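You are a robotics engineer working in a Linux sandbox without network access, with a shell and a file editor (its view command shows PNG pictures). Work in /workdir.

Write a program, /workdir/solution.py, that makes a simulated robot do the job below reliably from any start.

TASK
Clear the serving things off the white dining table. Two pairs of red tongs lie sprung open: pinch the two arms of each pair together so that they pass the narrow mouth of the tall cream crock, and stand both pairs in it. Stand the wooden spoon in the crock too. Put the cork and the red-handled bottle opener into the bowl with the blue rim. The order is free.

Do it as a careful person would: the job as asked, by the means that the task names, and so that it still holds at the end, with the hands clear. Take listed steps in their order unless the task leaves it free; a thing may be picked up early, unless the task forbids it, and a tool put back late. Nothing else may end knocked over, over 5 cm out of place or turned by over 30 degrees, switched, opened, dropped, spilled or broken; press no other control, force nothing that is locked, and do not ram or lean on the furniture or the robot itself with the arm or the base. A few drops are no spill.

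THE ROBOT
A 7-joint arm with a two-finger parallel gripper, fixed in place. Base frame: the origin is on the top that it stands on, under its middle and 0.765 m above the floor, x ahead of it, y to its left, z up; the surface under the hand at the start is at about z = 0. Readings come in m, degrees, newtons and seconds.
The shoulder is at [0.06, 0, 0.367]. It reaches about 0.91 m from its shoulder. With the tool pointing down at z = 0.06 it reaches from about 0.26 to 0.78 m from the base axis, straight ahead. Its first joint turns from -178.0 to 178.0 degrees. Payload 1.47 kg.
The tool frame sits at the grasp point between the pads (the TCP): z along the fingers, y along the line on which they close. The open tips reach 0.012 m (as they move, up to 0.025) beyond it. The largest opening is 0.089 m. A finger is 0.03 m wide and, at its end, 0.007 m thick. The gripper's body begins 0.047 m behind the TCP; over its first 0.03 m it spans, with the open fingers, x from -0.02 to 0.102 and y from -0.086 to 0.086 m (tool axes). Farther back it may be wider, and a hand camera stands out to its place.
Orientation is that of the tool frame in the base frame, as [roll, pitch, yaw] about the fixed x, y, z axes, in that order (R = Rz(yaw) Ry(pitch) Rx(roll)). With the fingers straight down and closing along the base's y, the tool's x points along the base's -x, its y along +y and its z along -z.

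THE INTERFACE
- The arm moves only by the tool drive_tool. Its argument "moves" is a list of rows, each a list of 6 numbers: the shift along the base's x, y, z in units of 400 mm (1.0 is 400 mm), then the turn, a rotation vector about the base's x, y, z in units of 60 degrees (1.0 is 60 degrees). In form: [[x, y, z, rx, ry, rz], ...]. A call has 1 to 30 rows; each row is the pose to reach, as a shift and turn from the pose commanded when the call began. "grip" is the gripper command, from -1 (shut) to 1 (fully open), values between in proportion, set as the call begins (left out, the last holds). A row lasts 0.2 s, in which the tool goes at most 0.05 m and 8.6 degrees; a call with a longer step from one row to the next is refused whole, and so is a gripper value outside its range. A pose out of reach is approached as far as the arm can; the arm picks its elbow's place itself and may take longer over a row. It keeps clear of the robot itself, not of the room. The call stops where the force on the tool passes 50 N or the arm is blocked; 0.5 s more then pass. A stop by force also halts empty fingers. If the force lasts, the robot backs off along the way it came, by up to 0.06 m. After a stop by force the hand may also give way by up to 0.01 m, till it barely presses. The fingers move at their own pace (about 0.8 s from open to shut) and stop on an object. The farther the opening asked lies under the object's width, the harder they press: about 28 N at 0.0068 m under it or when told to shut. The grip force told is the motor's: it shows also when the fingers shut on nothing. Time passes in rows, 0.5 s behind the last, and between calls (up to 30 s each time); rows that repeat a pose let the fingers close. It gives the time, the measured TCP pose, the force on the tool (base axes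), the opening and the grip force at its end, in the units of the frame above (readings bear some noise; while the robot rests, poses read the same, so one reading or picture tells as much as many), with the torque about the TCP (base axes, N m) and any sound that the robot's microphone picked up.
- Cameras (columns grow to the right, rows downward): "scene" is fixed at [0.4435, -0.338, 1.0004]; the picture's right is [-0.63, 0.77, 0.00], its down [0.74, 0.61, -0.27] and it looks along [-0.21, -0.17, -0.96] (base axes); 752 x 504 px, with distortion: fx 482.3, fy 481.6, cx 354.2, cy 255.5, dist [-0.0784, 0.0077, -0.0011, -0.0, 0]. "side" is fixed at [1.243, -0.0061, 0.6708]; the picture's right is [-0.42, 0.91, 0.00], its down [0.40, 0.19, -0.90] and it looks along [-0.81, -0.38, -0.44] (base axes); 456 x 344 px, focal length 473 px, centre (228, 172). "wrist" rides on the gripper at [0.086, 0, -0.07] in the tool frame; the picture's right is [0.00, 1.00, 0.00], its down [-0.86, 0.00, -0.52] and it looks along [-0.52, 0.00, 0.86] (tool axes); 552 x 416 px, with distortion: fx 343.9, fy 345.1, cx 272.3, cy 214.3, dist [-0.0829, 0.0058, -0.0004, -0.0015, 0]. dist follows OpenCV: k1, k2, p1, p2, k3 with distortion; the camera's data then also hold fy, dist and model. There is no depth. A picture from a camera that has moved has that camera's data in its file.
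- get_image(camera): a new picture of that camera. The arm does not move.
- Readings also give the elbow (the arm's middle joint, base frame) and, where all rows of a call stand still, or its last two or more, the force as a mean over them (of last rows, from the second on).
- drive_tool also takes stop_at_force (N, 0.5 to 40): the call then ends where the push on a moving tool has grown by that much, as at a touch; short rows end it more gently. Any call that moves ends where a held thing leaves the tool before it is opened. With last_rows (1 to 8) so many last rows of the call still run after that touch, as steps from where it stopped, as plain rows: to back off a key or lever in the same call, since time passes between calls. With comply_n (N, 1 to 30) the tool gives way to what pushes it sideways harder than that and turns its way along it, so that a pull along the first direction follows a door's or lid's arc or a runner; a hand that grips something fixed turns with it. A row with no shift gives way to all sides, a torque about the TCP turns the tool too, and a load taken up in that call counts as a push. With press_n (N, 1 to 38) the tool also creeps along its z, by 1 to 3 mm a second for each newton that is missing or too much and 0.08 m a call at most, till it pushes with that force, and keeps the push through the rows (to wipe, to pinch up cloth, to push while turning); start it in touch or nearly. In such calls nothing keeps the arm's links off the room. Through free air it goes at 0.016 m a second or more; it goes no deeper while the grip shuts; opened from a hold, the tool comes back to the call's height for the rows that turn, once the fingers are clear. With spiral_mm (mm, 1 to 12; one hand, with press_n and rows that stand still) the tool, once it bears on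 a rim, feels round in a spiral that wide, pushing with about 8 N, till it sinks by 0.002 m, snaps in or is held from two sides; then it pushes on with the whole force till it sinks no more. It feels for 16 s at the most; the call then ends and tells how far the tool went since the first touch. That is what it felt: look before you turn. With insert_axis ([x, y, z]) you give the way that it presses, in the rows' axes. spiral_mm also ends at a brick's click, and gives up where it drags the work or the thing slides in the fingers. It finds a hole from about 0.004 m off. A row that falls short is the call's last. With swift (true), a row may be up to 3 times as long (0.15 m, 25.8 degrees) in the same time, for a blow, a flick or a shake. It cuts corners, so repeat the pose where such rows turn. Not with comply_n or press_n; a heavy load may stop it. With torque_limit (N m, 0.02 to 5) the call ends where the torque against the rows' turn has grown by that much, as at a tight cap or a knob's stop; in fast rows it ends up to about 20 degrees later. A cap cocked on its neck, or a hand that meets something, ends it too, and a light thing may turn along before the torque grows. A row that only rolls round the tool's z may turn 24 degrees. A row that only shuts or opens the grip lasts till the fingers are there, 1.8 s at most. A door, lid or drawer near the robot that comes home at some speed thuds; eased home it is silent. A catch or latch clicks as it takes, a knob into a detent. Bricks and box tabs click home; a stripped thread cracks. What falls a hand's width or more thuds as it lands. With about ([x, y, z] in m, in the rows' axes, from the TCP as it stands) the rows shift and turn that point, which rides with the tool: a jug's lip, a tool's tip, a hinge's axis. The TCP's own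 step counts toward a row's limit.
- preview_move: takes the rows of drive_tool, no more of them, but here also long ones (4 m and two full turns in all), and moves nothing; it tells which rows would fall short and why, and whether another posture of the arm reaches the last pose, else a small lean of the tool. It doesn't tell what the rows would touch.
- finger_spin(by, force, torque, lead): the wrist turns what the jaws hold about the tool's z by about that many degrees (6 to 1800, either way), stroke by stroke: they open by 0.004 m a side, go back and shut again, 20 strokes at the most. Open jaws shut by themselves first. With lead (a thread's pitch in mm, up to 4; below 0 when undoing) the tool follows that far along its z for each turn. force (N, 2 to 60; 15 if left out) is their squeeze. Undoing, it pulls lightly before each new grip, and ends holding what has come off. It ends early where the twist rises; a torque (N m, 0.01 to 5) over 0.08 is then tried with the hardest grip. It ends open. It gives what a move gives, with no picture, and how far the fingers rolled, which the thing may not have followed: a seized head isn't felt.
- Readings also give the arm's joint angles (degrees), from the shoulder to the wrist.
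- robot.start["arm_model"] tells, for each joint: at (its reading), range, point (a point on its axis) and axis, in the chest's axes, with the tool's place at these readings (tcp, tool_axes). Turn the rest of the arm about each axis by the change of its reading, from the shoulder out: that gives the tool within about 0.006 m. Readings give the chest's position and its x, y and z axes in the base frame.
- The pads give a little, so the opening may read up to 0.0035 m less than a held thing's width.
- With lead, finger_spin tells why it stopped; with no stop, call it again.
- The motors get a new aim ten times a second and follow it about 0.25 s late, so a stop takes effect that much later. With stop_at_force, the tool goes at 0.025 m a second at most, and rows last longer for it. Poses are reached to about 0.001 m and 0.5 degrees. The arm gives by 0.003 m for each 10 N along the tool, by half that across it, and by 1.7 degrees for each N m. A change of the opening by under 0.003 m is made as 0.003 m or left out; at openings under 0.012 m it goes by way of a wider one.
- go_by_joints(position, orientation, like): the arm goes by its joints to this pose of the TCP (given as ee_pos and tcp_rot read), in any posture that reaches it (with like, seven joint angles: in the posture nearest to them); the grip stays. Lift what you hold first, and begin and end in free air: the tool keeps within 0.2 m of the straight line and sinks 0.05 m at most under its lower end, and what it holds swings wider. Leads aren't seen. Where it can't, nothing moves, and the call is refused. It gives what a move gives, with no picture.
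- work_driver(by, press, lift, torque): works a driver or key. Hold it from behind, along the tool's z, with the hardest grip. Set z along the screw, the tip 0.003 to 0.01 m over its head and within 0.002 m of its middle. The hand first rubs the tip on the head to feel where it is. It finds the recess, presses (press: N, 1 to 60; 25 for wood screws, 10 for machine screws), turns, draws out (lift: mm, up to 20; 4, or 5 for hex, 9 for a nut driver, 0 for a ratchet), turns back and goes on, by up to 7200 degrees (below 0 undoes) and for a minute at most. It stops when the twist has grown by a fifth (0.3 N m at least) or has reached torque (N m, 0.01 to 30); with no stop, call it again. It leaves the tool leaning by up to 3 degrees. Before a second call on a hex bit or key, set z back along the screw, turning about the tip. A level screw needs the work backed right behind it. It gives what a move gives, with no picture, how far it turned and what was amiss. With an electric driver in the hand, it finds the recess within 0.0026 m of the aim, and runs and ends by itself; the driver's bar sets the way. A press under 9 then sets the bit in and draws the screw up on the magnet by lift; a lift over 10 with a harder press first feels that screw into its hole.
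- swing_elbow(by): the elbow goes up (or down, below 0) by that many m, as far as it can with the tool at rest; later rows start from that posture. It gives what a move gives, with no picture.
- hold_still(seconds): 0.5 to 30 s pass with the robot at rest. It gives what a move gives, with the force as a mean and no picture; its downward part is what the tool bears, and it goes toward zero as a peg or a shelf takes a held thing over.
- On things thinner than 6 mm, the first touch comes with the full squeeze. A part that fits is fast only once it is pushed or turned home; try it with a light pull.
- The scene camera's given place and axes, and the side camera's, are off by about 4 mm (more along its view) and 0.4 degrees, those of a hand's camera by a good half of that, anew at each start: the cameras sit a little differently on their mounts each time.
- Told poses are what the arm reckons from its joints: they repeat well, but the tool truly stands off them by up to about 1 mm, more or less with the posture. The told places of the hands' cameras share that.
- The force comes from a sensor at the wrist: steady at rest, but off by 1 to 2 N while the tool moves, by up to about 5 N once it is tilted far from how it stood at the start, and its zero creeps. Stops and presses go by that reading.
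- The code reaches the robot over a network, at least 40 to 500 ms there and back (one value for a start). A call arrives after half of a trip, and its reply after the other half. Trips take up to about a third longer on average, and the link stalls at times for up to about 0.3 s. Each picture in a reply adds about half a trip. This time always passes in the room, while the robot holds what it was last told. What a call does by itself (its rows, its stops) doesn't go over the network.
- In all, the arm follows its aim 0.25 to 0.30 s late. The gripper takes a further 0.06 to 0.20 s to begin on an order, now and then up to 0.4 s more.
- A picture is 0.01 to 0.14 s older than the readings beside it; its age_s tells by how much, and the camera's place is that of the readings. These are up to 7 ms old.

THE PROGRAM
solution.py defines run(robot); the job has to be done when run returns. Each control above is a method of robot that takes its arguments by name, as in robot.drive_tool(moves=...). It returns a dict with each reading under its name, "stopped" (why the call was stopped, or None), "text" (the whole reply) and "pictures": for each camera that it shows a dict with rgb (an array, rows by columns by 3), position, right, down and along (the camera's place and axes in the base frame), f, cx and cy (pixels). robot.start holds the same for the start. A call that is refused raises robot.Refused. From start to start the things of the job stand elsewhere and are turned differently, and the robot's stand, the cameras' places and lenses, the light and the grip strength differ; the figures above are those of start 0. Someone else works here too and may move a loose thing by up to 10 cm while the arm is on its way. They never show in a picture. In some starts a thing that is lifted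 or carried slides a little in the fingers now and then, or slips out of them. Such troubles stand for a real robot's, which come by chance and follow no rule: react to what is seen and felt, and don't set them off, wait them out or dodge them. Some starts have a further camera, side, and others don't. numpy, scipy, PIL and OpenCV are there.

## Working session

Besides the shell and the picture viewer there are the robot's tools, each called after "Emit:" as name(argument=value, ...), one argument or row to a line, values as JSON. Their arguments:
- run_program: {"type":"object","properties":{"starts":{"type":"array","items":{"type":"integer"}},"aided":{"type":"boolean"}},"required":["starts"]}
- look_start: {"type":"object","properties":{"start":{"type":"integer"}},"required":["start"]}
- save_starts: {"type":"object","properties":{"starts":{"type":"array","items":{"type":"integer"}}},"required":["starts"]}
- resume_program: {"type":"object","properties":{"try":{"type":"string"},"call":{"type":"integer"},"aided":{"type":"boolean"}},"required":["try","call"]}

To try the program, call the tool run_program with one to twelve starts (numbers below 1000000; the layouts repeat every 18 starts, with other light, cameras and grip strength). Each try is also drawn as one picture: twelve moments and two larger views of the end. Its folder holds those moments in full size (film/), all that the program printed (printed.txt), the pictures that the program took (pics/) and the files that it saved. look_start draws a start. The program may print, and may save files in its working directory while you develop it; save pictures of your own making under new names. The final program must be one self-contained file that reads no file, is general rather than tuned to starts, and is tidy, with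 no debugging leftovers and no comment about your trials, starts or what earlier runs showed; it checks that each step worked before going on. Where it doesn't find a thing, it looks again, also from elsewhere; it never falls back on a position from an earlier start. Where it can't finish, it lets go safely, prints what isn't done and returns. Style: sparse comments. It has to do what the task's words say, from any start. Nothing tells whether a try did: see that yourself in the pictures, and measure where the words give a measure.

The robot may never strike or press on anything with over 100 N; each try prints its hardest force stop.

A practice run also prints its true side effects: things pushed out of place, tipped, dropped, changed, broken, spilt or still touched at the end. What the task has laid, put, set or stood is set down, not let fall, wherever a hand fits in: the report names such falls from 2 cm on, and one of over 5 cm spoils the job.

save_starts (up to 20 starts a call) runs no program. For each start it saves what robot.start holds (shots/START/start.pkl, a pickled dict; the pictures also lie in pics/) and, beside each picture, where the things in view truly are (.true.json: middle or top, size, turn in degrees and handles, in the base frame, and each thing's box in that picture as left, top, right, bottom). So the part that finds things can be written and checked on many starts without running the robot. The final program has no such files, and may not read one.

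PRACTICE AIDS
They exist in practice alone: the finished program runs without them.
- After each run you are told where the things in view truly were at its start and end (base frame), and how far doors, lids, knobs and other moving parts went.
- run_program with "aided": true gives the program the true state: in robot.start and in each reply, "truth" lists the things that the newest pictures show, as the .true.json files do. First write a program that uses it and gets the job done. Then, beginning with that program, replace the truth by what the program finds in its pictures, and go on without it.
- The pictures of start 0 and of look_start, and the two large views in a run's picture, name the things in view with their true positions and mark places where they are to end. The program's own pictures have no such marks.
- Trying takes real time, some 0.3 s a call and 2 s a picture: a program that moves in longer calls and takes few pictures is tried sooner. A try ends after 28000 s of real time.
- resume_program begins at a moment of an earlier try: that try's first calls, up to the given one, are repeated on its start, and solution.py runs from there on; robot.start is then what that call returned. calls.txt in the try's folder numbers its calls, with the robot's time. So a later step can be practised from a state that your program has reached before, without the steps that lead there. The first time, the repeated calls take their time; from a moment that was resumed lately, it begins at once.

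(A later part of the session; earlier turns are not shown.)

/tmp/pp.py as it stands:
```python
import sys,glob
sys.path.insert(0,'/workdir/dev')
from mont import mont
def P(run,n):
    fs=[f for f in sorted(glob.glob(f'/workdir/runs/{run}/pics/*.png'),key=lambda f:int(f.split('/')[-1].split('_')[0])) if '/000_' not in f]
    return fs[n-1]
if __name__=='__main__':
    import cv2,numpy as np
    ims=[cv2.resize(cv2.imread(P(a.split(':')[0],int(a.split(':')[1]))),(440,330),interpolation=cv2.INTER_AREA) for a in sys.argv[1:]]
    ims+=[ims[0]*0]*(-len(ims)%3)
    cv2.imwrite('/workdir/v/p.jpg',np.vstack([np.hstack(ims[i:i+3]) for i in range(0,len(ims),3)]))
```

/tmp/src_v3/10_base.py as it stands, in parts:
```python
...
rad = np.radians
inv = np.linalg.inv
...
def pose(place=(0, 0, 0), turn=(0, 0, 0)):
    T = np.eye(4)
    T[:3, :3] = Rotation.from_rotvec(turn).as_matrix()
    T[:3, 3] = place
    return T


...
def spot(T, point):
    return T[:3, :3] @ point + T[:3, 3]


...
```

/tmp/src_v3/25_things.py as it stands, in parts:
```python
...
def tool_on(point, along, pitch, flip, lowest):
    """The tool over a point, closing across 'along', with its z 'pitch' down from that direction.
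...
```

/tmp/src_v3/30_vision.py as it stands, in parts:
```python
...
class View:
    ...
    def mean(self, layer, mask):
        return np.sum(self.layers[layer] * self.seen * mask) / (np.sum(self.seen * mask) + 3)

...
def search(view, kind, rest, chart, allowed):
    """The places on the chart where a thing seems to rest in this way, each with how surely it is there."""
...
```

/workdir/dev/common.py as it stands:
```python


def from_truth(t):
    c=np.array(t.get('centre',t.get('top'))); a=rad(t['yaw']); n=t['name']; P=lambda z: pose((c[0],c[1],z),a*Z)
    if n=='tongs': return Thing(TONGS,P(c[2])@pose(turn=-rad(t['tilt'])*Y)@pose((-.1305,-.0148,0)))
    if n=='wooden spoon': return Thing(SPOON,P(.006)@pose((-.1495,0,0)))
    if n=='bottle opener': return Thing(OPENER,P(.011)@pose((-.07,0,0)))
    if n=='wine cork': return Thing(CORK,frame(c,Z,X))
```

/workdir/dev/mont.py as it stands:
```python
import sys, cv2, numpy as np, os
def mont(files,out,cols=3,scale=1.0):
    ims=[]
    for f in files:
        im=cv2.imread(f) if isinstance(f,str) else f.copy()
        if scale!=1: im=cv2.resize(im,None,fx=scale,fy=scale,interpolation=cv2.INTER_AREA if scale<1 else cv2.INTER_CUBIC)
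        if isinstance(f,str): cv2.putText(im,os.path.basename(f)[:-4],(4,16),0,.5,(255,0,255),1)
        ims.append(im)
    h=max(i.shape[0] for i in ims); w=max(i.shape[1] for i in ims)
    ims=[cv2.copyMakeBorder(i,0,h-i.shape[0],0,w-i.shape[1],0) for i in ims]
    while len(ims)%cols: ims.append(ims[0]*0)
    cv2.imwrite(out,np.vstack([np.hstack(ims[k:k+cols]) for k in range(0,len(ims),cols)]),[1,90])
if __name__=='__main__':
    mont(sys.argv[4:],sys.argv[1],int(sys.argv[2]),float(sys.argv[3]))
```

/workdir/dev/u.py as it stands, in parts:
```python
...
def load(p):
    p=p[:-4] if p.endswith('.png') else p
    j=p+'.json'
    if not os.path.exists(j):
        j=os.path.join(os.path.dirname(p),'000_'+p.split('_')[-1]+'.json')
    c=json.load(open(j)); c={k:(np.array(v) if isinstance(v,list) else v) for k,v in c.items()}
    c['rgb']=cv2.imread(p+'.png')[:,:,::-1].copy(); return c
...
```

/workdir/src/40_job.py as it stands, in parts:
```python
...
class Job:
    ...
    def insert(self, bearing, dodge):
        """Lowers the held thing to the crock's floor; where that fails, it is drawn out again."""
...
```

View /workdir/v/p.jpg

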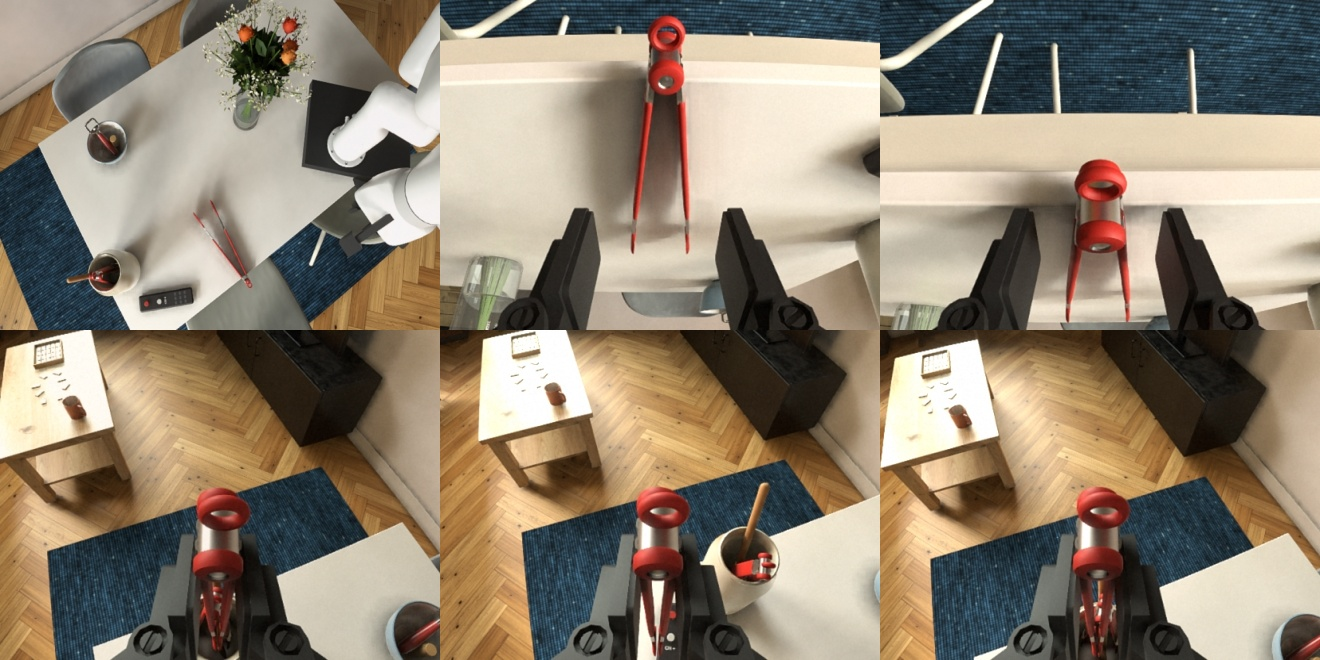

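```bash
cd /workdir && for d in runs/02[0-9]_* runs/030_*; do [ -f $d/log.txt ] && echo -n "$(basename $d | sed 's/_start/:/') $(grep -- '-> insert' $d/log.txt | awk '{printf "%s", ($5=="True")? sprintf("%.0f,",$7*1000):"F,"}') | "; done; echo; python3 - <<'EOF'
import sys; sys.path.insert(0,'/tmp'); sys.path.insert(0,'/workdir/dev')
from pp import P
import cv2,numpy as np
a=cv2.imread(P('030_start243',37))[150:400,230:480]; b=cv2.imread(P('030_start243',31))[380:504,110:250]; c=cv2.imread(P('030_start243',30))[166:416,150:400]
cv2.imwrite('/workdir/v/p.jpg',np.hstack([cv2.resize(x,(440,440),interpolation=cv2.INTER_CUBIC) for x in (a,b,c)]))
EOF
```

```text
022:1 -9,-1,-3, | 022:104 1,8,5, | 022:40 -3,3,4, | 022:47 -2,9,7, | 022:51 16,12, | 022:56 -0,6,4, | 022:60 3,10,12, | 022:75 -3,6,5, | 022:93 -3,8,5, | 023:51  | 024:22 -8,13,10, | 024:29 10,F,F,F,F,F,F,6,11, | 024:31 -1,5,6, | 024:32 4,8,6, | 024:34 10,8,6, | 024:45 -6,3,2, | 024:51 5,15,9, | 024:57 -6,0,2, | 024:69 -3,7,3, | 024:74 4,6,5, | 024:75 -2,7,4, | 024:78 1,6,14, | 026:201 -2,6,5, | 026:204 -0,6,8, | 026:213 -8,2,9, | 026:217 1,6,7, | 026:221 -2,-0,6, | 026:226 -4,5,6, | 027:109 -3,2,0, | 027:111 2,10,F,F,F,F, | 027:113 0,8,8, | 027:115 2,F,F,15, | 027:116 -4,3, | 027:118 -4,7,7, | 027:120 6,2, | 027:121 -4,5,4, | 027:123 -4,3,2, | 027:125 2,1,F,F,F,F,F,F,F,F, | 028:116  | 029:128 -1, | 029:129 -2,F,F,F,F,8,6, | 029:131 3,11, | 029:132 -0,8,8, | 029:133 -1,7,4, | 029:134 -2,9,9, | 029:136 -2,5, | 029:138 -4,4,5, | 029:140 0,F,F,F,F,20,11, | 029:143 5,4,0, | 030:236 -7,0,-0, | 030:240 -0,7,7, | 030:241 -4,6,3, | 030:242 -6,6,6, | 030:243 4,17,F,F,F,F,F,F,8, | 030:244 0,18,6, | 030:245 -4,5,6, | 030:246 1,8,9, | 030:247 -2,8,5, | 
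```

View /workdir/v/p.jpg

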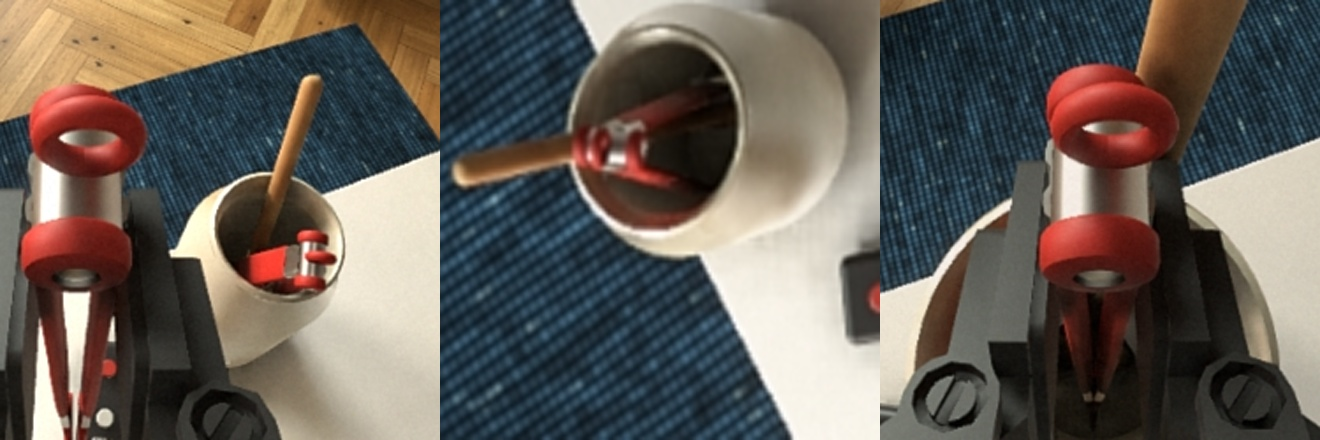

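```bash
cd /workdir && for r in 024_start29 027_start111 027_start115 027_start125 029_start129 029_start140; do echo "== $r: $(grep -c . runs/$r/log.txt)"; grep -E 'insert|drive_tool  stopped|inside_crock|stand_in_crock$|take ' runs/$r/log.txt | awk '/take /{k=$4; sub(/@.*/,"",k)} /stopped/{for(i=1;i<=NF;i++) if($i=="w"){z=$(i-1); if(z=="]") z=$(i-2)}; s=s" "z} / insert -/{s=""} /inside_crock/{s=s" ic"$4} /-> insert/{printf "%s %s %s [%s]; ", $1,k,$5,s}'; echo; done; grep -n -E ' pic |-> insert' runs/024_start29/log.txt | awk '{printf "%s:%s ", $4,$5}' | cut -c1-900
```

```text
== 024_start29: 286
199.5 woode True [ 0.2385] icTrue]; 259.4 tongs False [ 0.3395]]; 276.3 tongs False [ 0.4502]]; 300.7 tongs False [ 0.3385]]; 318.1 tongs False [ 0.4544]]; 342.5 tongs False [ 0.3485]]; 366.6 tongs False [ 0.3499]]; 430.2 tongs True [ 0.2499] icTrue]; 491.1 tongs True [ 0.2573] icTrue]; 
== 027_start111: 474
311.6 woode True [ 0.2306] icTrue]; 378.8 tongs True [ 0.2541] icTrue]; 431.8 tongs False [ 0.4472]]; 450.3 tongs False [ 0.4485]]; 468.6 tongs False [ 0.4496]]; 486.2 tongs False [ 0.4537]]; 
== 027_start115: 706
389.7 woode True [ 0.2411] icTrue]; 481.7 tongs False [ 0.4732]]; 517.5 tongs False [ 0.2674]]; 559.8 tongs True [ 0.2572] icTrue]; 
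== 027_start125: 760
521.1 tongs True [ 0.2541] icTrue]; 639.5 tongs True [ 0.2411] icTrue]; 884.5 woode False [ 0.2724]]; 914.8 woode False [ 0.2646] 0.2675]]; 943.4 woode False [ 0.2652] 0.2664] 0.2662]]; 968.2 woode False [ 0.2959]]; 1046.7 woode False [ 0.2574]]; 1076.9 woode False [ 0.2671] 0.2686] 0.2684]]; 1105.6 woode False [ 0.2637] 0.2646] 0.2642]]; 1129.3 woode False [ 0.2951]]; 
== 029_start129: 428
418.1 woode True [ 0.2451] icTrue]; 548.1 tongs False [ 0.447]; 567.8 tongs False [ 0.4471]]; 596.0 tongs False [ 0.3067]]; 615.8 tongs False [ 0.4422]]; 694.1 tongs True [ 0.2517] icTrue]; 775.2 tongs True [ 0.2631] 0.2462] icTrue]; 
== 029_start140: 607
560.1 woode True [ 0.2202] icTrue]; 663.8 tongs False [ 0.4515]]; 683.5 tongs False [ 0.4509]]; 703.2 tongs False [ 0.4521]]; 722.8 tongs False [ 0.4518]]; 802.9 tongs True [ 0.2597] icTrue]; 925.1 tongs True [ 0.2519] icTrue]; 
pic:1 pic:2 pic:3 pic:4 pic:5 pic:6 pic:7 pic:8 pic:9 pic:10 pic:11 pic:12 pic:13 pic:14 pic:15 pic:16 pic:17 pic:18 pic:19 pic:20 pic:21 pic:22 pic:23 ->:insert pic:24 pic:25 pic:26 pic:27 pic:28 pic:29 ->:insert pic:30 pic:31 ->:insert pic:32 pic:33 ->:insert pic:34 pic:35 ->:insert pic:36 pic:37 ->:insert pic:38 pic:39 ->:insert pic:40 pic:41 pic:42 pic:43 pic:44 pic:45 pic:46 ->:insert pic:47 pic:48 pic:49 pic:50 pic:51 pic:52 pic:53 ->:insert pic:54 
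```

```bash
cd /workdir && for r in 024_start29:240:370 029_start129:530:700 029_start140:640:805; do IFS=: read a t0 t1 <<< $r; echo == $a; awk -v a=$t0 -v b=$t1 '$1>a && $1<b' runs/$a/log.txt | grep -E 'find_grip|in_hand|spot_vessel crock| pic .*wrist|-> insert|lift|grip p' | sed 's/  */ /g; s/cpu.*//; s/drive_tool grip p.*\] w/w/; s/ F \[.*//; s/-> //; s/wrist//' | cut -d' ' -f4- | tr '\n' ';' | cut -c1-1500; echo; done
```

```text
== 024_start29
pic 29 ;in_hand q0.73;find_grip st[0.017 0.0016 0.0285] ax[-0.945 -0.006 0.328] ;insert False clr 0.2297 ;pic 30 ;in_hand q0.70;find_grip st[0.016 0.0018 0.0296] ax[-0.946 -0.008 0.324] ;spot_vessel crock True e[ 4. -2.] ;pic 31 ;in_hand q0.71;find_grip st[0.0166 0.0017 0.0292] ax[-0.955 -0.001 0.296] ;insert False clr 0.2290 ;pic 32 ;in_hand q0.71;find_grip st[0.0159 0.0014 0.0295] ax[-0.952 -0.002 0.307] ;spot_vessel crock True e[ 4. -2.] ;pic 33 ;in_hand q0.70;find_grip st[0.0163 0.0017 0.0292] ax[-0.956 -0.005 0.294] ;insert False clr 0.2292 ;pic 34 ;in_hand q0.53;find_grip st[ 0.0129 -0.0016 0.0311] ax[-0.979 0.042 0.199] ;spot_vessel crock True e[ 4. -3.] ;pic 35 ;in_hand q0.59;find_grip st[ 0.0105 -0.0022 0.0332] ax[-0.967 0.047 0.25 ] ;insert False clr 0.2291 ;pic 36 ;in_hand q0.63;find_grip st[ 0.0065 -0.0019 0.0348] ax[-0.927 0.061 0.37 ] ;spot_vessel crock True e[ 4. -2.] ;pic 37 ;in_hand q0.63;find_grip st[ 0.007 -0.0007 0.0351] ax[-0.93 0.066 0.361] ;insert False clr 0.2294 ;pic 38 ;in_hand q0.66;find_grip st[ 0.0049 -0.0013 0.0375] ax[-0.925 0.048 0.376] ;spot_vessel crock True e[ 4. -2.] ;pic 39 ;in_hand q0.64;find_grip st[ 0.0045 -0.0011 0.0375] ax[-0.927 0.048 0.372] ;insert False clr 0.2293 ;

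== 029_start129
pic 50 ;in_hand q0.85;find_grip st[ 0.0192 -0.0045 0.0304] ax[-0.941 -0.012 0.338] ;insert False clr 0.2287 ;pic 51 ;in_hand q0.83;find_grip st[ 0.0192 -0.0046 0.0309] ax[-0.939 -0.005 0.343] ;spot_vessel crock True e[1. 0.] ;pic 52 ;in_hand q0.83;find_grip st[ 0.0193 -0.0045 0.0308] ax[-0.93 -0.005 0.367] ;insert False clr 0.2297 ;pic 53 ;in_hand q0.84;find_grip st[ 0.0179 -0.0051 0.032 ] ax[-0.932 -0.002 0.362] ;spot_vessel crock True e[2. 0.] ;pic 54 ;in_hand q0.83;find_grip st[ 0.0173 -0.0052 0.0321] ax[-0.927 -0.005 0.376] ;insert False clr 0.2290 ;pic 55 ;in_hand q0.79;find_grip st[ 0.0229 -0.0037 0.0293] ax[-0.984 0.007 0.181] ;spot_vessel crock True e[0. 1.] ;pic 56 ;in_hand q0.83;find_grip st[ 0.0238 -0.0031 0.0281] ax[-0.983 0.005 0.183] ;insert False clr 0.2286 ;spot_vessel crock True [ 0.7072 -0.1038] ;pic 58 ;pic 59 ;lift tongs@[0.5201 0.0622 0.015 ] yaw-90.1 el0.0 .;pic 60 ;in_hand q0.87;find_grip st[ 0.0211 -0.0006 0.0216] ax[-0.907 -0.014 0.42 ] ;pic 61 ;in_hand q0.86;find_grip st[ 0.0204 -0.0005 0.0208] ax[-0.91 -0.01 0.416] ;spot_vessel crock True e[-1. 1.] ;pic 62 ;in_hand q0.88;find_grip st[ 0.022 -0.0007 0.0209] ax[-0.91 -0.014 0.414] ;pic 63 ;insert True clr 0.0080 ;

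== 029_start140
pic 60 ;in_hand q0.89;find_grip st[ 0.0119 -0.0002 0.0114] ax[-0.514 -0.055 0.856] ;spot_vessel crock True e[ 2. -2.] ;pic 61 ;in_hand q0.91;find_grip st[ 0.0113 -0.0002 0.0115] ax[-0.513 -0.053 0.857] ;insert False clr 0.2294 ;pic 62 ;in_hand q0.91;find_grip st[ 0.0124 -0.0001 0.0112] ax[-0.527 -0.068 0.847] ;spot_vessel crock True e[ 2. -3.] ;pic 63 ;in_hand q0.92;find_grip st[0.0126 0.0001 0.0115] ax[-0.519 -0.07 0.852] ;insert False clr 0.2294 ;pic 64 ;in_hand q0.91;find_grip st[0.0131 0.0003 0.0116] ax[-0.524 -0.071 0.849] ;spot_vessel crock True e[ 2. -3.] ;pic 65 ;in_hand q0.92;find_grip st[0.0121 0.0003 0.0114] ax[-0.522 -0.071 0.85 ] ;insert False clr 0.2284 ;pic 66 ;in_hand q0.91;find_grip st[0.012 0.0002 0.0113] ax[-0.527 -0.069 0.847] ;spot_vessel crock True e[ 2. -3.] ;pic 67 ;in_hand q0.92;find_grip st[ 0.0124 -0.0002 0.0114] ax[-0.529 -0.069 0.846] ;insert False clr 0.2288 ;spot_vessel crock True e[ 1. -4.] ;pic 69 ;pic 70 ;lift tongs@[ 0.3613 -0.4209 0.015 ] yaw-140.3 el0.0 .;pic 71 ;in_hand q0.87;find_grip st[ 0.0246 -0.0016 0.0164] ax[-0.896 -0.006 0.445] ;pic 72 ;in_hand q0.87;find_grip st[ 0.0233 -0.0003 0.0168] ax[-0.892 -0.005 0.451] ;spot_vessel crock True e[ 2. -1.] ;pic 73 ;in_hand q0.90;find_grip st[ 0.0251 -0.0002 0.0159] ax[-0.893 -0.006 0.45 ] ;pic 74 ;insert True clr 0.0202 ;
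```

```bash
cd /workdir && cat > /tmp/st.py <<'EOF'
import glob,re,numpy as np,sys
rows=[]
for f in sorted(glob.glob('/workdir/runs/0[2-9][0-9]_*/log.txt')):
    if int(f.split('/')[-2][:3])<22: continue
    k=None;g=None;n=0
    for l in open(f):
        m=re.search(r' lift (\w+)',l)
        if m: k=m.group(1); n=0
        m=re.search(r'find_grip st\[(.*?)\] ax\[(.*?)\]',l)
        if m: g=(np.fromstring(m.group(1),sep=' '),np.fromstring(m.group(2),sep=' '))
        m=re.search(r'-> insert (\w+) clr (\S+)',l)
        if m:
            n+=1
            if n==1: rows.append((f.split('/')[-2],k,*g[0][[0,2]],g[1][2],m.group(1),float(m.group(2))))
for k in ('tongs','woode'):
    r=[x for x in rows if x[1]==k]; a=np.array([x[2:5] for x in r]); print(k,len(r),'pct',np.percentile(a,[0,5,25,50,75,95,100],axis=0).T.round(3).tolist())
    med=np.median(a,0)
    for x in r:
        if x[5]=='False' or abs(x[3]-med[1])>.008 or abs(x[2]-med[0])>.012 or x[4]>.62 or x[4]<.3: print('  ',x)
EOF
python3 /tmp/st.py
```

```text
tongs 109 pct [[0.011, 0.015, 0.019, 0.021, 0.023, 0.026, 0.028], [0.008, 0.011, 0.015, 0.017, 0.022, 0.024, 0.03], [0.328, 0.401, 0.432, 0.453, 0.494, 0.575, 0.857]]
   ('022_start56', 'tongs', np.float64(0.0213), np.float64(0.0076), np.float64(0.648), 'True', 0.006)
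   ('024_start29', 'tongs', np.float64(0.017), np.float64(0.0285), np.float64(0.328), 'False', 0.2297)
   ('024_start29', 'tongs', np.float64(0.0167), np.float64(0.0256), np.float64(0.449), 'True', 0.0106)
   ('024_start34', 'tongs', np.float64(0.0147), np.float64(0.0281), np.float64(0.358), 'True', 0.0064)
   ('027_start111', 'tongs', np.float64(0.0196), np.float64(0.0095), np.float64(0.745), 'False', 0.2304)
   ('027_start115', 'tongs', np.float64(0.0228), np.float64(0.0177), np.float64(0.403), 'False', 0.2309)
   ('029_start129', 'tongs', np.float64(0.0192), np.float64(0.0304), np.float64(0.338), 'False', 0.2287)
   ('029_start140', 'tongs', np.float64(0.0113), np.float64(0.0115), np.float64(0.857), 'False', 0.2294)
   ('030_start243', 'tongs', np.float64(0.0231), np.float64(0.014), np.float64(0.413), 'False', 0.23)
   ('030_start243', 'tongs', np.float64(0.0275), np.float64(0.0078), np.float64(0.459), 'False', 0.2303)
   ('030_start245', 'tongs', np.float64(0.014), np.float64(0.0275), np.float64(0.424), 'True', 0.0055)
woode 56 pct [[0.055, 0.057, 0.065, 0.07, 0.075, 0.08, 0.084], [0.008, 0.018, 0.023, 0.026, 0.028, 0.031, 0.032], [0.331, 0.357, 0.376, 0.39, 0.422, 0.486, 0.61]]
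   ('026_start204', 'woode', np.float64(0.0574), np.float64(0.0281), np.float64(0.383), 'True', -0.0003)
   ('026_start221', 'woode', np.float64(0.0582), np.float64(0.0276), np.float64(0.376), 'True', -0.002)
   ('027_start109', 'woode', np.float64(0.057), np.float64(0.0249), np.float64(0.381), 'True', -0.0027)
   ('027_start113', 'woode', np.float64(0.0653), np.float64(0.0083), np.float64(0.456), 'True', 0.0002)
   ('027_start125', 'woode', np.float64(0.0684), np.float64(0.0321), np.float64(0.331), 'False', 0.2297)
   ('027_start125', 'woode', np.float64(0.0721), np.float64(0.0269), np.float64(0.383), 'False', 0.2293)
   ('029_start129', 'woode', np.float64(0.0563), np.float64(0.0246), np.float64(0.413), 'True', -0.002)
   ('029_start133', 'woode', np.float64(0.0749), np.float64(0.008), np.float64(0.465), 'True', -0.001)
   ('029_start138', 'woode', np.float64(0.0551), np.float64(0.0228), np.float64(0.392), 'True', -0.0044)
   ('029_start140', 'woode', np.float64(0.0837), np.float64(0.0274), np.float64(0.454), 'True', 0.0001)
   ('030_start243', 'woode', np.float64(0.084), np.float64(0.0172), np.float64(0.399), 'True', 0.004)
```

```bash
cd /workdir && head -c 700 runs/024_start29/held.txt | tail -c 420; sed -n 2p runs/024_start29/held.txt | python3 -c "import json,sys; print(json.loads(sys.stdin.read())['t'])"; cat dev/h.py | head -50; ls dev
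```

```text
0.0, 1.0]], "tool": [[0.6560793069626495, 0.7071067811865475, -0.26374219035908814, 0.2449], [0.6560793069626496, -0.7071067811865476, -0.2637421903590881, -0.5208], [-0.37298778257580895, -2.7755575615628914e-17, -0.9278362538989199, 0.1003], [0.0, 0.0, 0.0, 1.0]], "t": {"name": "wooden spoon", "centre": [0.185, -0.581, 0.079], "size": [0.299, 0.048, 0.016], "yaw": -135.0, "tilt": 2, "foot_top_z": [0.07, 0.088], "ha{'name': 'wooden spoon', 'centre': [0.327, -0.539, 0.372], 'size': [0.299, 0.048, 0.016], 'yaw': -74.0, 'tilt': 92, 'foot_top_z': [0.223, 0.522], 'handles': [[0.326, -0.538, 0.432]]}
"""Dev harness: loads the modules and the saved pictures."""
import sys,glob,json,pickle,os,time
sys.path.insert(0,'/workdir/dev')
from mont import mont
from u import load
for f in sorted(glob.glob('/workdir/src/*.py')): exec(compile(open(f).read(),f,'exec'))
exec(open('/workdir/dev/common.py').read())
np.set_printoptions(precision=4,suppress=True,linewidth=170)
STARTS=[s for s in range(18) if s!=9]
def start(s): return pickle.load(open(f'/workdir/shots/{s}/start.pkl','rb'))
def truth(s):
    out=[]
    for c in ('scene','side','wrist'):
        p=f'/workdir/shots/{s}/pics/000_{c}.true.json'
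        if os.path.exists(p):
            j=json.load(open(p)); j=j if isinstance(j,list) else j.get('things',j)
            for t in j:
                key=lambda t:(t['name'],tuple(t.get('centre',t.get('top',[0]))))
                if key(t) not in map(key,out): out.append(t)
    return out
def world(s):
    tr=truth(s); N={t['name']:t for t in tr}
    things=[x for x in map(from_truth,[t for t in tr if 'yaw' in t and 'tilt' in t]) if x]
    crock=np.array(N['crock']['top'][:2] if 'crock' in N else N['utensil crock']['centre'][:2]); bowl=np.array(N['breakfast bowl']['centre'][:2])
    bq=bowl+(np.array([-.191,.446]) if s!=3 else pose(turn=rad(45)*Z)[:2,:2]@[-.191,.446])
    return things,crock,bowl,bq
def mkview(st,cam,arm=None):
    arm=arm or Arm(st); c,r,_=arm.spheres(arm.frames(rad(st['joint angles'])),hand_spheres(st['grip_width']))
    if cam=='wrist': c,r=c[len(LINKS)+len(PALM):],r[len(LINKS)+len(PALM):]
    else: c=np.r_[c,[(.06,0,z) for z in (.13,.19,.25)]]; r=np.r_[r,[.07]*3]
    return View(st['pictures'][cam],c,r,cam=='wrist')
def camT(p):
    C=np.eye(4); C[:3]=np.c_[p['right'],p['down'],p['along'],p['position']]; return C
def mount(s):
    st=start(s%18); tool=pose(st['ee_pos'],Rotation.from_euler('xyz',st['tcp_rot'],degrees=True).as_rotvec()); return inv(tool)@camT(st['pictures']['wrist'])
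def wview(f,s,opening):
    p=load(f); tool=camT(p)@inv(mount(s)); u,_,vt=np.linalg.svd(tool[:3,:3]); tool[:3,:3]=u@vt; h=hand_spheres(opening)[len(PALM):]
    return View(p,carry(tool,h[:,:3]),h[:,3],True),tool,p['rgb'][...,::-1].copy()
def draw(im,v,parts,T,col=(0,255,0)):
    c,_=cv2.findContours(v.silhouette(parts,T),cv2.RETR_LIST,cv2.CHAIN_APPROX_NONE); cv2.drawContours(im,c,-1,col,1)
def zoom(im,v,shape,T,box,z,col=(0,255,0)):
    x0,y0,x1,y1=box; im=cv2.resize(im[y0:y1,x0:x1],None,fx=z,fy=z,interpolation=cv2.INTER_CUBIC)
    P,N=v.outline(shape,T)
    for p,n in zip(v.pixels(carry(T,P))[1:],N[1:]):
        c=(p-(x0,y0)+.5)*z-.5; t=np.array([-n[1],n[0]])/2*z; cv2.line(im,tuple(np.round(c-t).astype(int)),tuple(np.round(c+t).astype(int)),col,1)
    return im
class FakeRobot:
    class Refused(Exception): pass
    def __init__(s,st): s.start=st
def fakejob(s):
bench.py
bottoms.py
carve.py
common.py
drop.py
h.py
k0.py
kin.py
log.py
mont.py
ov2.py
overview.py
p.py
phys.py
phys2.py
phys3.py
phys4.py
t1.py
t2.py
t3.py
t4.py
t5.py
t6.py
u.py
vox.pkl
```

```bash
cd /workdir && cat > /tmp/he.py <<'EOF'
exec(open('/workdir/dev/h.py').read())
R=[]
for f in sorted(glob.glob('/workdir/runs/0[2-9][0-9]_*/held.txt')):
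    if int(f.split('/')[-2][:3])<22: continue
    for l in open(f):
        j=json.loads(l); t=j['t']; at=np.array(j['at']); tool=np.array(j['tool'])
        if t['name']!='tongs' or abs(at[2,0])<.9: continue
        R.append((f.split('/')[-2],j['pic'],at,tool,t))
print(len(R)); 
for r in R[:3]: print(r[4], r[2][:3,0], spot(r[2],.12*X))
pickle.dump(R,open('/tmp/he.pkl','wb'))
EOF
python3 /tmp/he.py
```

```text
260
{'name': 'tongs', 'centre': [0.31, -0.555, 0.371], 'size': [0.269, 0.045, 0.03], 'yaw': 27.0, 'tilt': 89, 'foot_top_z': [0.235, 0.508], 'handles': [[0.32, -0.552, 0.405]]} [ 0.0016  0.0046 -1.    ] [ 0.3109 -0.5577  0.3729]
{'name': 'tongs', 'centre': [0.456, -0.618, 0.374], 'size': [0.269, 0.045, 0.03], 'yaw': 56.0, 'tilt': 85, 'foot_top_z': [0.237, 0.511], 'handles': [[0.467, -0.617, 0.407]]} [-0.0283  0.0624 -0.9976] [ 0.457  -0.6198  0.376 ]
{'name': 'tongs', 'centre': [0.309, -0.544, 0.372], 'size': [0.269, 0.045, 0.03], 'yaw': 46.0, 'tilt': 86, 'foot_top_z': [0.235, 0.509], 'handles': [[0.32, -0.543, 0.406]]} [-0.0065  0.0482 -0.9988] [ 0.3099 -0.5477  0.3721]
```

```bash
cd /workdir && cat > /tmp/he2.py <<'EOF'
exec(open('/workdir/dev/h.py').read())
R=pickle.load(open('/tmp/he.pkl','rb')); out=[]
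for run,pic,at,tool,t in R:
    y,ti=rad(t['yaw']),rad(t['tilt']); d=np.array([np.cos(ti)*np.cos(y),np.cos(ti)*np.sin(y),-np.sin(ti)])
    c=spot(inv(at),np.array(t['centre'])); dz=d@at[:3,2]; g=inv(tool)@at
    out.append((inv(g)[2,3],g[2,0],c[0]-.126,c[2],np.degrees(dz),c[2]+.135*dz,c[2]-.1*dz))
out=np.array(out); np.set_printoptions(precision=3)
print('cols: stz axz slide centre_z ang tip_z grip_z'); print('mean',out.mean(0)); print('std ',out.std(0))
print(np.corrcoef(out.T)[0])
for lo,hi in ((0,.012),(.012,.016),(.016,.02),(.02,.024),(.024,.04)):
    m=(out[:,0]>=lo)&(out[:,0]<hi); print(lo,m.sum(),out[m].mean(0),'sd tip',out[m,5].std().round(4))
for r,o in zip(R,out):
    if abs(o[5])>.009: print(r[0],r[1],o)
EOF
python3 /tmp/he2.py
```

```text
cols: stz axz slide centre_z ang tip_z grip_z
mean [ 0.018  0.47   0.003  0.001 -1.219 -0.002  0.003]
std  [0.006 0.108 0.003 0.005 3.817 0.01  0.009]
[ 1.    -0.465 -0.207  0.146 -0.28  -0.18   0.297]
0 27 [ 0.01   0.634  0.005  0.001  0.415  0.002 -0.   ] sd tip 0.0158
0.012 70 [ 0.014  0.471  0.004 -0.001 -1.188 -0.004  0.001] sd tip 0.0049
0.016 77 [ 0.018  0.458  0.002  0.001 -0.69  -0.     0.003] sd tip 0.0058
0.02 54 [ 0.022  0.457  0.002  0.001 -0.739 -0.001  0.002] sd tip 0.0065
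0.024 32 [ 0.029  0.383  0.002  0.001 -4.749 -0.01   0.01 ] sd tip 0.0171
022_start51 30 [ 0.016  0.391  0.01  -0.007 -2.324 -0.012 -0.003]
022_start51 31 [ 0.016  0.398  0.011 -0.006 -2.016 -0.011 -0.002]
022_start56 34 [ 0.008  0.648  0.001 -0.004 -2.792 -0.01   0.001]
022_start60 44 [ 0.02   0.551  0.003  0.003  5.081  0.015 -0.006]
024_start29 28 [ 0.028  0.386  0.005 -0.008 -5.397 -0.021  0.001]
024_start29 29 [ 0.029  0.328  0.004 -0.014 -6.758 -0.03  -0.002]
024_start29 30 [ 0.03   0.324  0.003 -0.013 -3.222 -0.02  -0.007]
024_start29 31 [ 0.029  0.296  0.002 -0.016 -4.52  -0.027 -0.008]
024_start29 32 [ 0.029  0.307  0.003 -0.014 -1.594 -0.017 -0.011]
024_start29 33 [ 0.029  0.294  0.003 -0.016 -3.241 -0.024 -0.01 ]
024_start29 34 [ 0.031  0.199  0.    -0.021 -8.988 -0.042 -0.005]
024_start29 36 [ 0.035  0.37   0.002  0.004  5.076  0.016 -0.005]
024_start29 52 [ 0.026  0.449  0.005 -0.008 -5.092 -0.02   0.001]
024_start34 36 [ 0.023  0.362  0.005 -0.009 -4.155 -0.019 -0.002]
024_start51 29 [ 0.015  0.392  0.01  -0.007 -2.824 -0.014 -0.002]
026_start221 28 [ 0.02   0.565 -0.001  0.004  6.185  0.019 -0.007]
026_start226 39 [ 0.013  0.454  0.001 -0.001 -4.121 -0.011  0.006]
026_start226 40 [ 0.012  0.442  0.002 -0.002 -7.229 -0.019  0.01 ]
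027_start109 38 [ 0.024  0.532 -0.001  0.003  4.554  0.014 -0.005]
027_start111 42 [ 0.01   0.749  0.007  0.005  3.188  0.012 -0.001]
027_start111 45 [0.01  0.767 0.006 0.007 1.958 0.012 0.004]
027_start111 48 [0.015 0.762 0.005 0.007 2.56  0.013 0.002]
027_start115 50 [ 0.018  0.403  0.012  0.003  3.632  0.011 -0.004]
027_start115 51 [ 0.019  0.383  0.012  0.006  4.312  0.016 -0.001]
027_start115 53 [ 0.018  0.273  0.011 -0.007 -1.174 -0.009 -0.004]
027_start120 53 [ 0.015  0.58   0.001 -0.002  5.244  0.01  -0.011]
027_start120 54 [ 0.015  0.566 -0.001 -0.003 -2.631 -0.009  0.001]
027_start123 34 [ 0.022  0.464 -0.     0.001 -5.93  -0.013  0.011]
027_start125 50 [ 0.023  0.595 -0.002  0.001 13.728  0.034 -0.023]
027_start125 62 [ 0.017  0.489 -0.002  0.004  4.407  0.014 -0.004]
029_start129 49 [0.03  0.335 0.005 0.015 1.082 0.018 0.013]
029_start129 50 [  0.03    0.338   0.004   0.015 -13.487  -0.016   0.039]
029_start129 51 [  0.031   0.343   0.005   0.017 -13.285  -0.015   0.04 ]
029_start129 52 [  0.031   0.367   0.004   0.019 -12.194  -0.01    0.04 ]
029_start129 53 [  0.032   0.362   0.004   0.02  -15.964  -0.017   0.048]
029_start129 54 [  0.032   0.376   0.003   0.022 -15.224  -0.014   0.048]
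029_start129 55 [  0.029   0.181   0.004   0.012 -34.419  -0.069   0.072]
029_start129 56 [  0.028   0.183   0.005   0.011 -11.931  -0.017   0.032]
029_start129 69 [ 0.014  0.449  0.005  0.001 -5.274 -0.012  0.01 ]
029_start134 52 [ 0.019  0.416  0.002 -0.001 -4.505 -0.012  0.007]
029_start134 53 [ 0.019  0.414  0.002 -0.002 -6.237 -0.016  0.009]
029_start140 60 [ 0.011  0.856  0.003  0.009 23.313  0.064 -0.032]
029_start140 61 [0.011 0.857 0.002 0.009 2.226 0.014 0.005]
029_start140 62 [0.011 0.847 0.003 0.007 1.59  0.011 0.004]
029_start140 63 [0.011 0.852 0.004 0.008 2.027 0.013 0.004]
029_start140 64 [0.012 0.849 0.004 0.007 1.644 0.011 0.005]
029_start140 65 [0.011 0.85  0.003 0.007 1.851 0.012 0.004]
029_start140 66 [0.011 0.847 0.003 0.007 1.815 0.012 0.004]
029_start140 67 [0.011 0.846 0.003 0.007 1.603 0.011 0.004]
029_start143 67 [ 0.022  0.526 -0.002  0.001  4.169  0.011 -0.006]
030_start236 43 [ 0.018  0.537  0.     0.003  3.145  0.011 -0.002]
030_start243 29 [ 0.009  0.446  0.007 -0.006 -1.565 -0.009 -0.003]
030_start243 35 [ 0.014  0.421  0.007 -0.007 -1.519 -0.01  -0.004]
030_start243 36 [ 0.014  0.413  0.007 -0.007 -1.691 -0.011 -0.004]
030_start243 37 [ 0.014  0.393  0.006 -0.007 -1.425 -0.01  -0.004]
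030_start243 38 [ 0.014  0.391  0.007 -0.007 -1.96  -0.012 -0.004]
030_start243 39 [ 0.014  0.362  0.007 -0.007 -1.591 -0.011 -0.004]
030_start243 40 [ 0.014  0.356  0.007 -0.007 -1.722 -0.011 -0.004]
030_start243 41 [ 0.014  0.36   0.007 -0.006 -1.204 -0.009 -0.004]
030_start243 42 [ 0.014  0.345  0.007 -0.008 -1.863 -0.012 -0.005]
030_start243 48 [ 0.008  0.459  0.008 -0.006 -1.66  -0.01  -0.003]
030_start243 50 [ 0.009  0.452  0.007 -0.006 -1.634 -0.009 -0.003]
030_start243 52 [ 0.008  0.429  0.007 -0.007 -1.663 -0.01  -0.004]
```

```bash
cd /workdir && cat > /tmp/he3.py <<'EOF'
exec(open('/workdir/dev/h.py').read())
rows=[]
for f in sorted(glob.glob('/workdir/runs/0[2-9][0-9]_*/held.txt')):
    run=f.split('/')[-2]
    if int(run[:3])<22: continue
    seqs=[]
    for l in open(f):
        j=json.loads(l); t=j['t']; at=np.array(j['at']); tool=np.array(j['tool'])
        if t['name']!='tongs': continue
        if tool[2,3]<.13 and abs(at[2,0])<.7:
            pitch=np.arcsin(-tool[2,2]); T=tool_on(np.array([.03,0,.015]),X,pitch,-1,.001); nom=inv(T)@pose(.015*Z); seqs.append((nom,[],np.degrees(pitch)))
        if not seqs: continue
        nom=seqs[-1][0]; N=inv(tool@nom)
        seqs[-1][1].append((j['pic'],spot(N,np.array(t['centre']))[[0,2]]-(.126,0),spot(N@at,.126*X)[[0,2]]-(.126,0),spot(N@at,.03*X)[2]))
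    for nom,s,p in seqs:
        s=s[:3]; rows.append((run,p,s))
        print(run[:3]+':'+run[9:],f'p{p:.0f}',' '.join(f'[T{a[0]*1e3:.0f},{a[1]*1e3:.0f} E{b[0]*1e3:.0f},{b[1]*1e3:.0f},g{g*1e3:.0f}]' for _,a,b,g in s[::2])) if int(run[:3]) in (24,26,30) else 0
pickle.dump(rows,open('/tmp/he3.pkl','wb'))
A=np.array([(s[0][1][1],s[0][2][1],s[2][1][1],s[2][2][1],s[2][3]) for _,_,s in rows if len(s)==3])*1e3
print('true first',np.percentile(A[:,0],[5,25,50,75,95]),'true last',np.percentile(A[:,2],[5,25,50,75,95])); e0=A[:,1]-A[:,0]; e2=A[:,3]-A[:,2]
print(len(A),'err first',e0.mean(),e0.std(),'last',e2.mean(),e2.std(),'diff',(e2-e0).std(), 'abs pct',np.percentile(abs(e2),[50,75,90,95]))
EOF
python3 /tmp/he3.py
```

```text
024:22 p64 [T-3,-0 E1,-4,g-3] [T-3,-5 E-1,-8,g-3]
024:22 p64 [T0,-4 E4,-6,g-8] [T1,-4 E2,-6,g-8]
024:29 p64 [T9,-3 E3,-6,g-8] [T14,-13 E8,-0,g-12]
024:29 p64 [T5,-1 E0,-4,g-3] [T5,-1 E1,-5,g-3]
024:29 p64 [T11,-11 E5,-8,g-11] [T10,-20 E6,-12,g-11]
024:31 p64 [T2,-13 E-2,-14,g-0] [T4,-16 E3,-14,g1]
024:31 p64 [T8,-3 E1,-4,g-6] [T10,-8 E6,-7,g-8]
024:32 p64 [T1,0 E-3,0,g1] [T1,-1 E-3,-0,g1]
024:32 p64 [T5,-4 E0,3,g-3] [T6,-10 E2,-9,g-6]
024:34 p64 [T4,-0 E-1,-1,g0] [T3,-7 E-1,-7,g-0]
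024:34 p64 [T9,-3 E3,-2,g-5] [T15,-5 E10,-4,g-12]
024:45 p64 [T-1,-0 E-1,-2,g-1] [T2,-11 E1,-12,g-2]
024:45 p64 [T2,-2 E3,-4,g-7] [T2,-9 E2,-10,g-7]
024:51 p64 [T11,-3 E0,3,g-2] [T12,-2 E2,5,g-0]
024:51 p90 [T-79,0 E-86,2,g1]
024:51 p68 [T6,-1 E-1,1,g1] [T6,-2 E-2,1,g4]
024:57 p64 [T-4,-2 E-1,-3,g-2] [T-4,-7 E-1,-7,g-2]
024:57 p64 [T0,-5 E3,-5,g-7] [T1,-14 E3,-13,g-7]
024:69 p64 [T6,-3 E4,-4,g-7] [T8,-4 E4,-5,g-7]
024:69 p60 [T-102,0 E-101,-1,g-2]
024:69 p68 [T2,0 E0,-2,g-2] [T2,-2 E-0,-5,g-2]
024:74 p64 [T-2,-1 E-2,-1,g-0] [T5,-13 E3,-11,g-4]
024:74 p64 [T2,-10 E2,-9,g-6] [T6,-16 E4,-15,g-7]
024:75 p64 [T3,-0 E-2,-0,g0] [T3,-1 E-1,-1,g-0]
024:75 p64 [T6,-3 E1,0,g-4] [T5,-3 E2,-2,g-6]
024:78 p64 [T4,-1 E-0,-3,g-2] [T3,-3 E-0,-3,g-1]
024:78 p75 [T-85,7 E-87,4,g-47]
024:78 p68 [T2,-0 E-0,-2,g-2] [T2,-4 E-2,-4,g-1]
026:201 p64 [T2,-0 E-0,-2,g-1] [T2,-7 E-2,-8,g-2]
026:201 p64 [T5,-3 E1,-3,g-6] [T6,-7 E2,-8,g-7]
026:204 p64 [T2,-0 E-1,-1,g-1] [T5,-8 E2,-8,g-3]
026:204 p90 [T-84,-0 E-85,-2,g-5]
026:204 p64 [T2,1 E-1,-1,g-1] [T2,1 E-2,-1,g-0]
026:213 p64 [T2,-4 E5,-7,g-9] [T3,-3 E5,-6,g-7]
026:213 p90 [T-91,-0 E-87,-8,g-11]
026:213 p64 [T-4,0 E0,-4,g-3] [T-4,-5 E-0,-7,g-2]
026:217 p64 [T-3,-16 E-3,-14,g3] [T-1,-17 E-4,-13,g4]
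026:217 p64 [T3,-20 E0,-19,g-10] [T3,-26 E1,-26,g-11]
026:221 p64 [T-0,-0 E1,-5,g-4] [T2,-16 E4,-21,g-7]
026:221 p64 [T4,-1 E3,-5,g-7] [T7,-3 E6,-7,g-7]
026:226 p64 [T-1,-0 E-2,1,g2] [T-1,-14 E0,-11,g1]
026:226 p64 [T3,-3 E2,-2,g-5]
026:226 p64 [T-3,0 E-3,1,g1] [T-2,0 E-4,3,g3]
030:236 p64 [T3,-13 E4,-15,g-9] [T4,-21 E6,-24,g-11]
030:236 p64 [T-1,0 E-0,-3,g-3] [T1,-11 E2,-13,g-4]
030:240 p64 [T1,1 E-2,1,g1] [T1,-1 E-3,-1,g1]
030:240 p64 [T1,0 E-2,1,g1] [T2,-1 E-3,1,g2]
030:241 p64 [T4,-2 E2,-1,g-3] [T4,-2 E2,-1,g-3]
030:241 p64 [T-2,-0 E-3,0,g1] [T-1,-1 E-3,0,g2]
030:242 p64 [T1,0 E1,-3,g-3] [T1,-9 E2,-11,g-4]
030:242 p64 [T3,-11 E3,-14,g-10] [T2,-16 E2,-17,g-9]
030:243 p64 [T2,-1 E-5,4,g4] [T2,-1 E-5,5,g6]
030:243 p64 [T7,-3 E-1,2,g-0] [T8,-3 E-0,4,g1]
030:243 p64 [T3,0 E-4,5,g5] [T3,-2 E-5,5,g7]
030:244 p64 [T5,1 E-1,-1,g-1] [T5,-2 E0,-2,g-0]
030:244 p64 [T8,-2 E2,-4,g-7] [T7,-2 E2,-3,g-6]
030:245 p64 [T-0,-1 E1,-5,g-4] [T1,-1 E-1,-6,g-4]
030:245 p64 [T2,-2 E3,-6,g-9] [T12,-7 E9,-11,g-12]
030:246 p64 [T4,-1 E-0,-3,g-2] [T4,-3 E-0,-4,g-2]
030:246 p64 [T7,-3 E2,-5,g-7] [T7,-3 E-0,-4,g-5]
030:247 p64 [T8,-2 E4,-7,g-9] [T9,-2 E4,-6,g-8]
030:247 p64 [T4,-0 E-0,-5,g-4] [T4,0 E1,-4,g-3]
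true first [-12.9225  -3.0516  -1.2636  -0.1729   0.8074] true last [-20.4855 -10.9559  -4.0886  -1.7567   0.0837]
109 err first -0.703714528398165 2.5223121014413867 last -0.10769138461298942 3.220687922796388 diff 2.761408849056456 abs pct [1.4483 2.5933 4.2815 6.2789]
```

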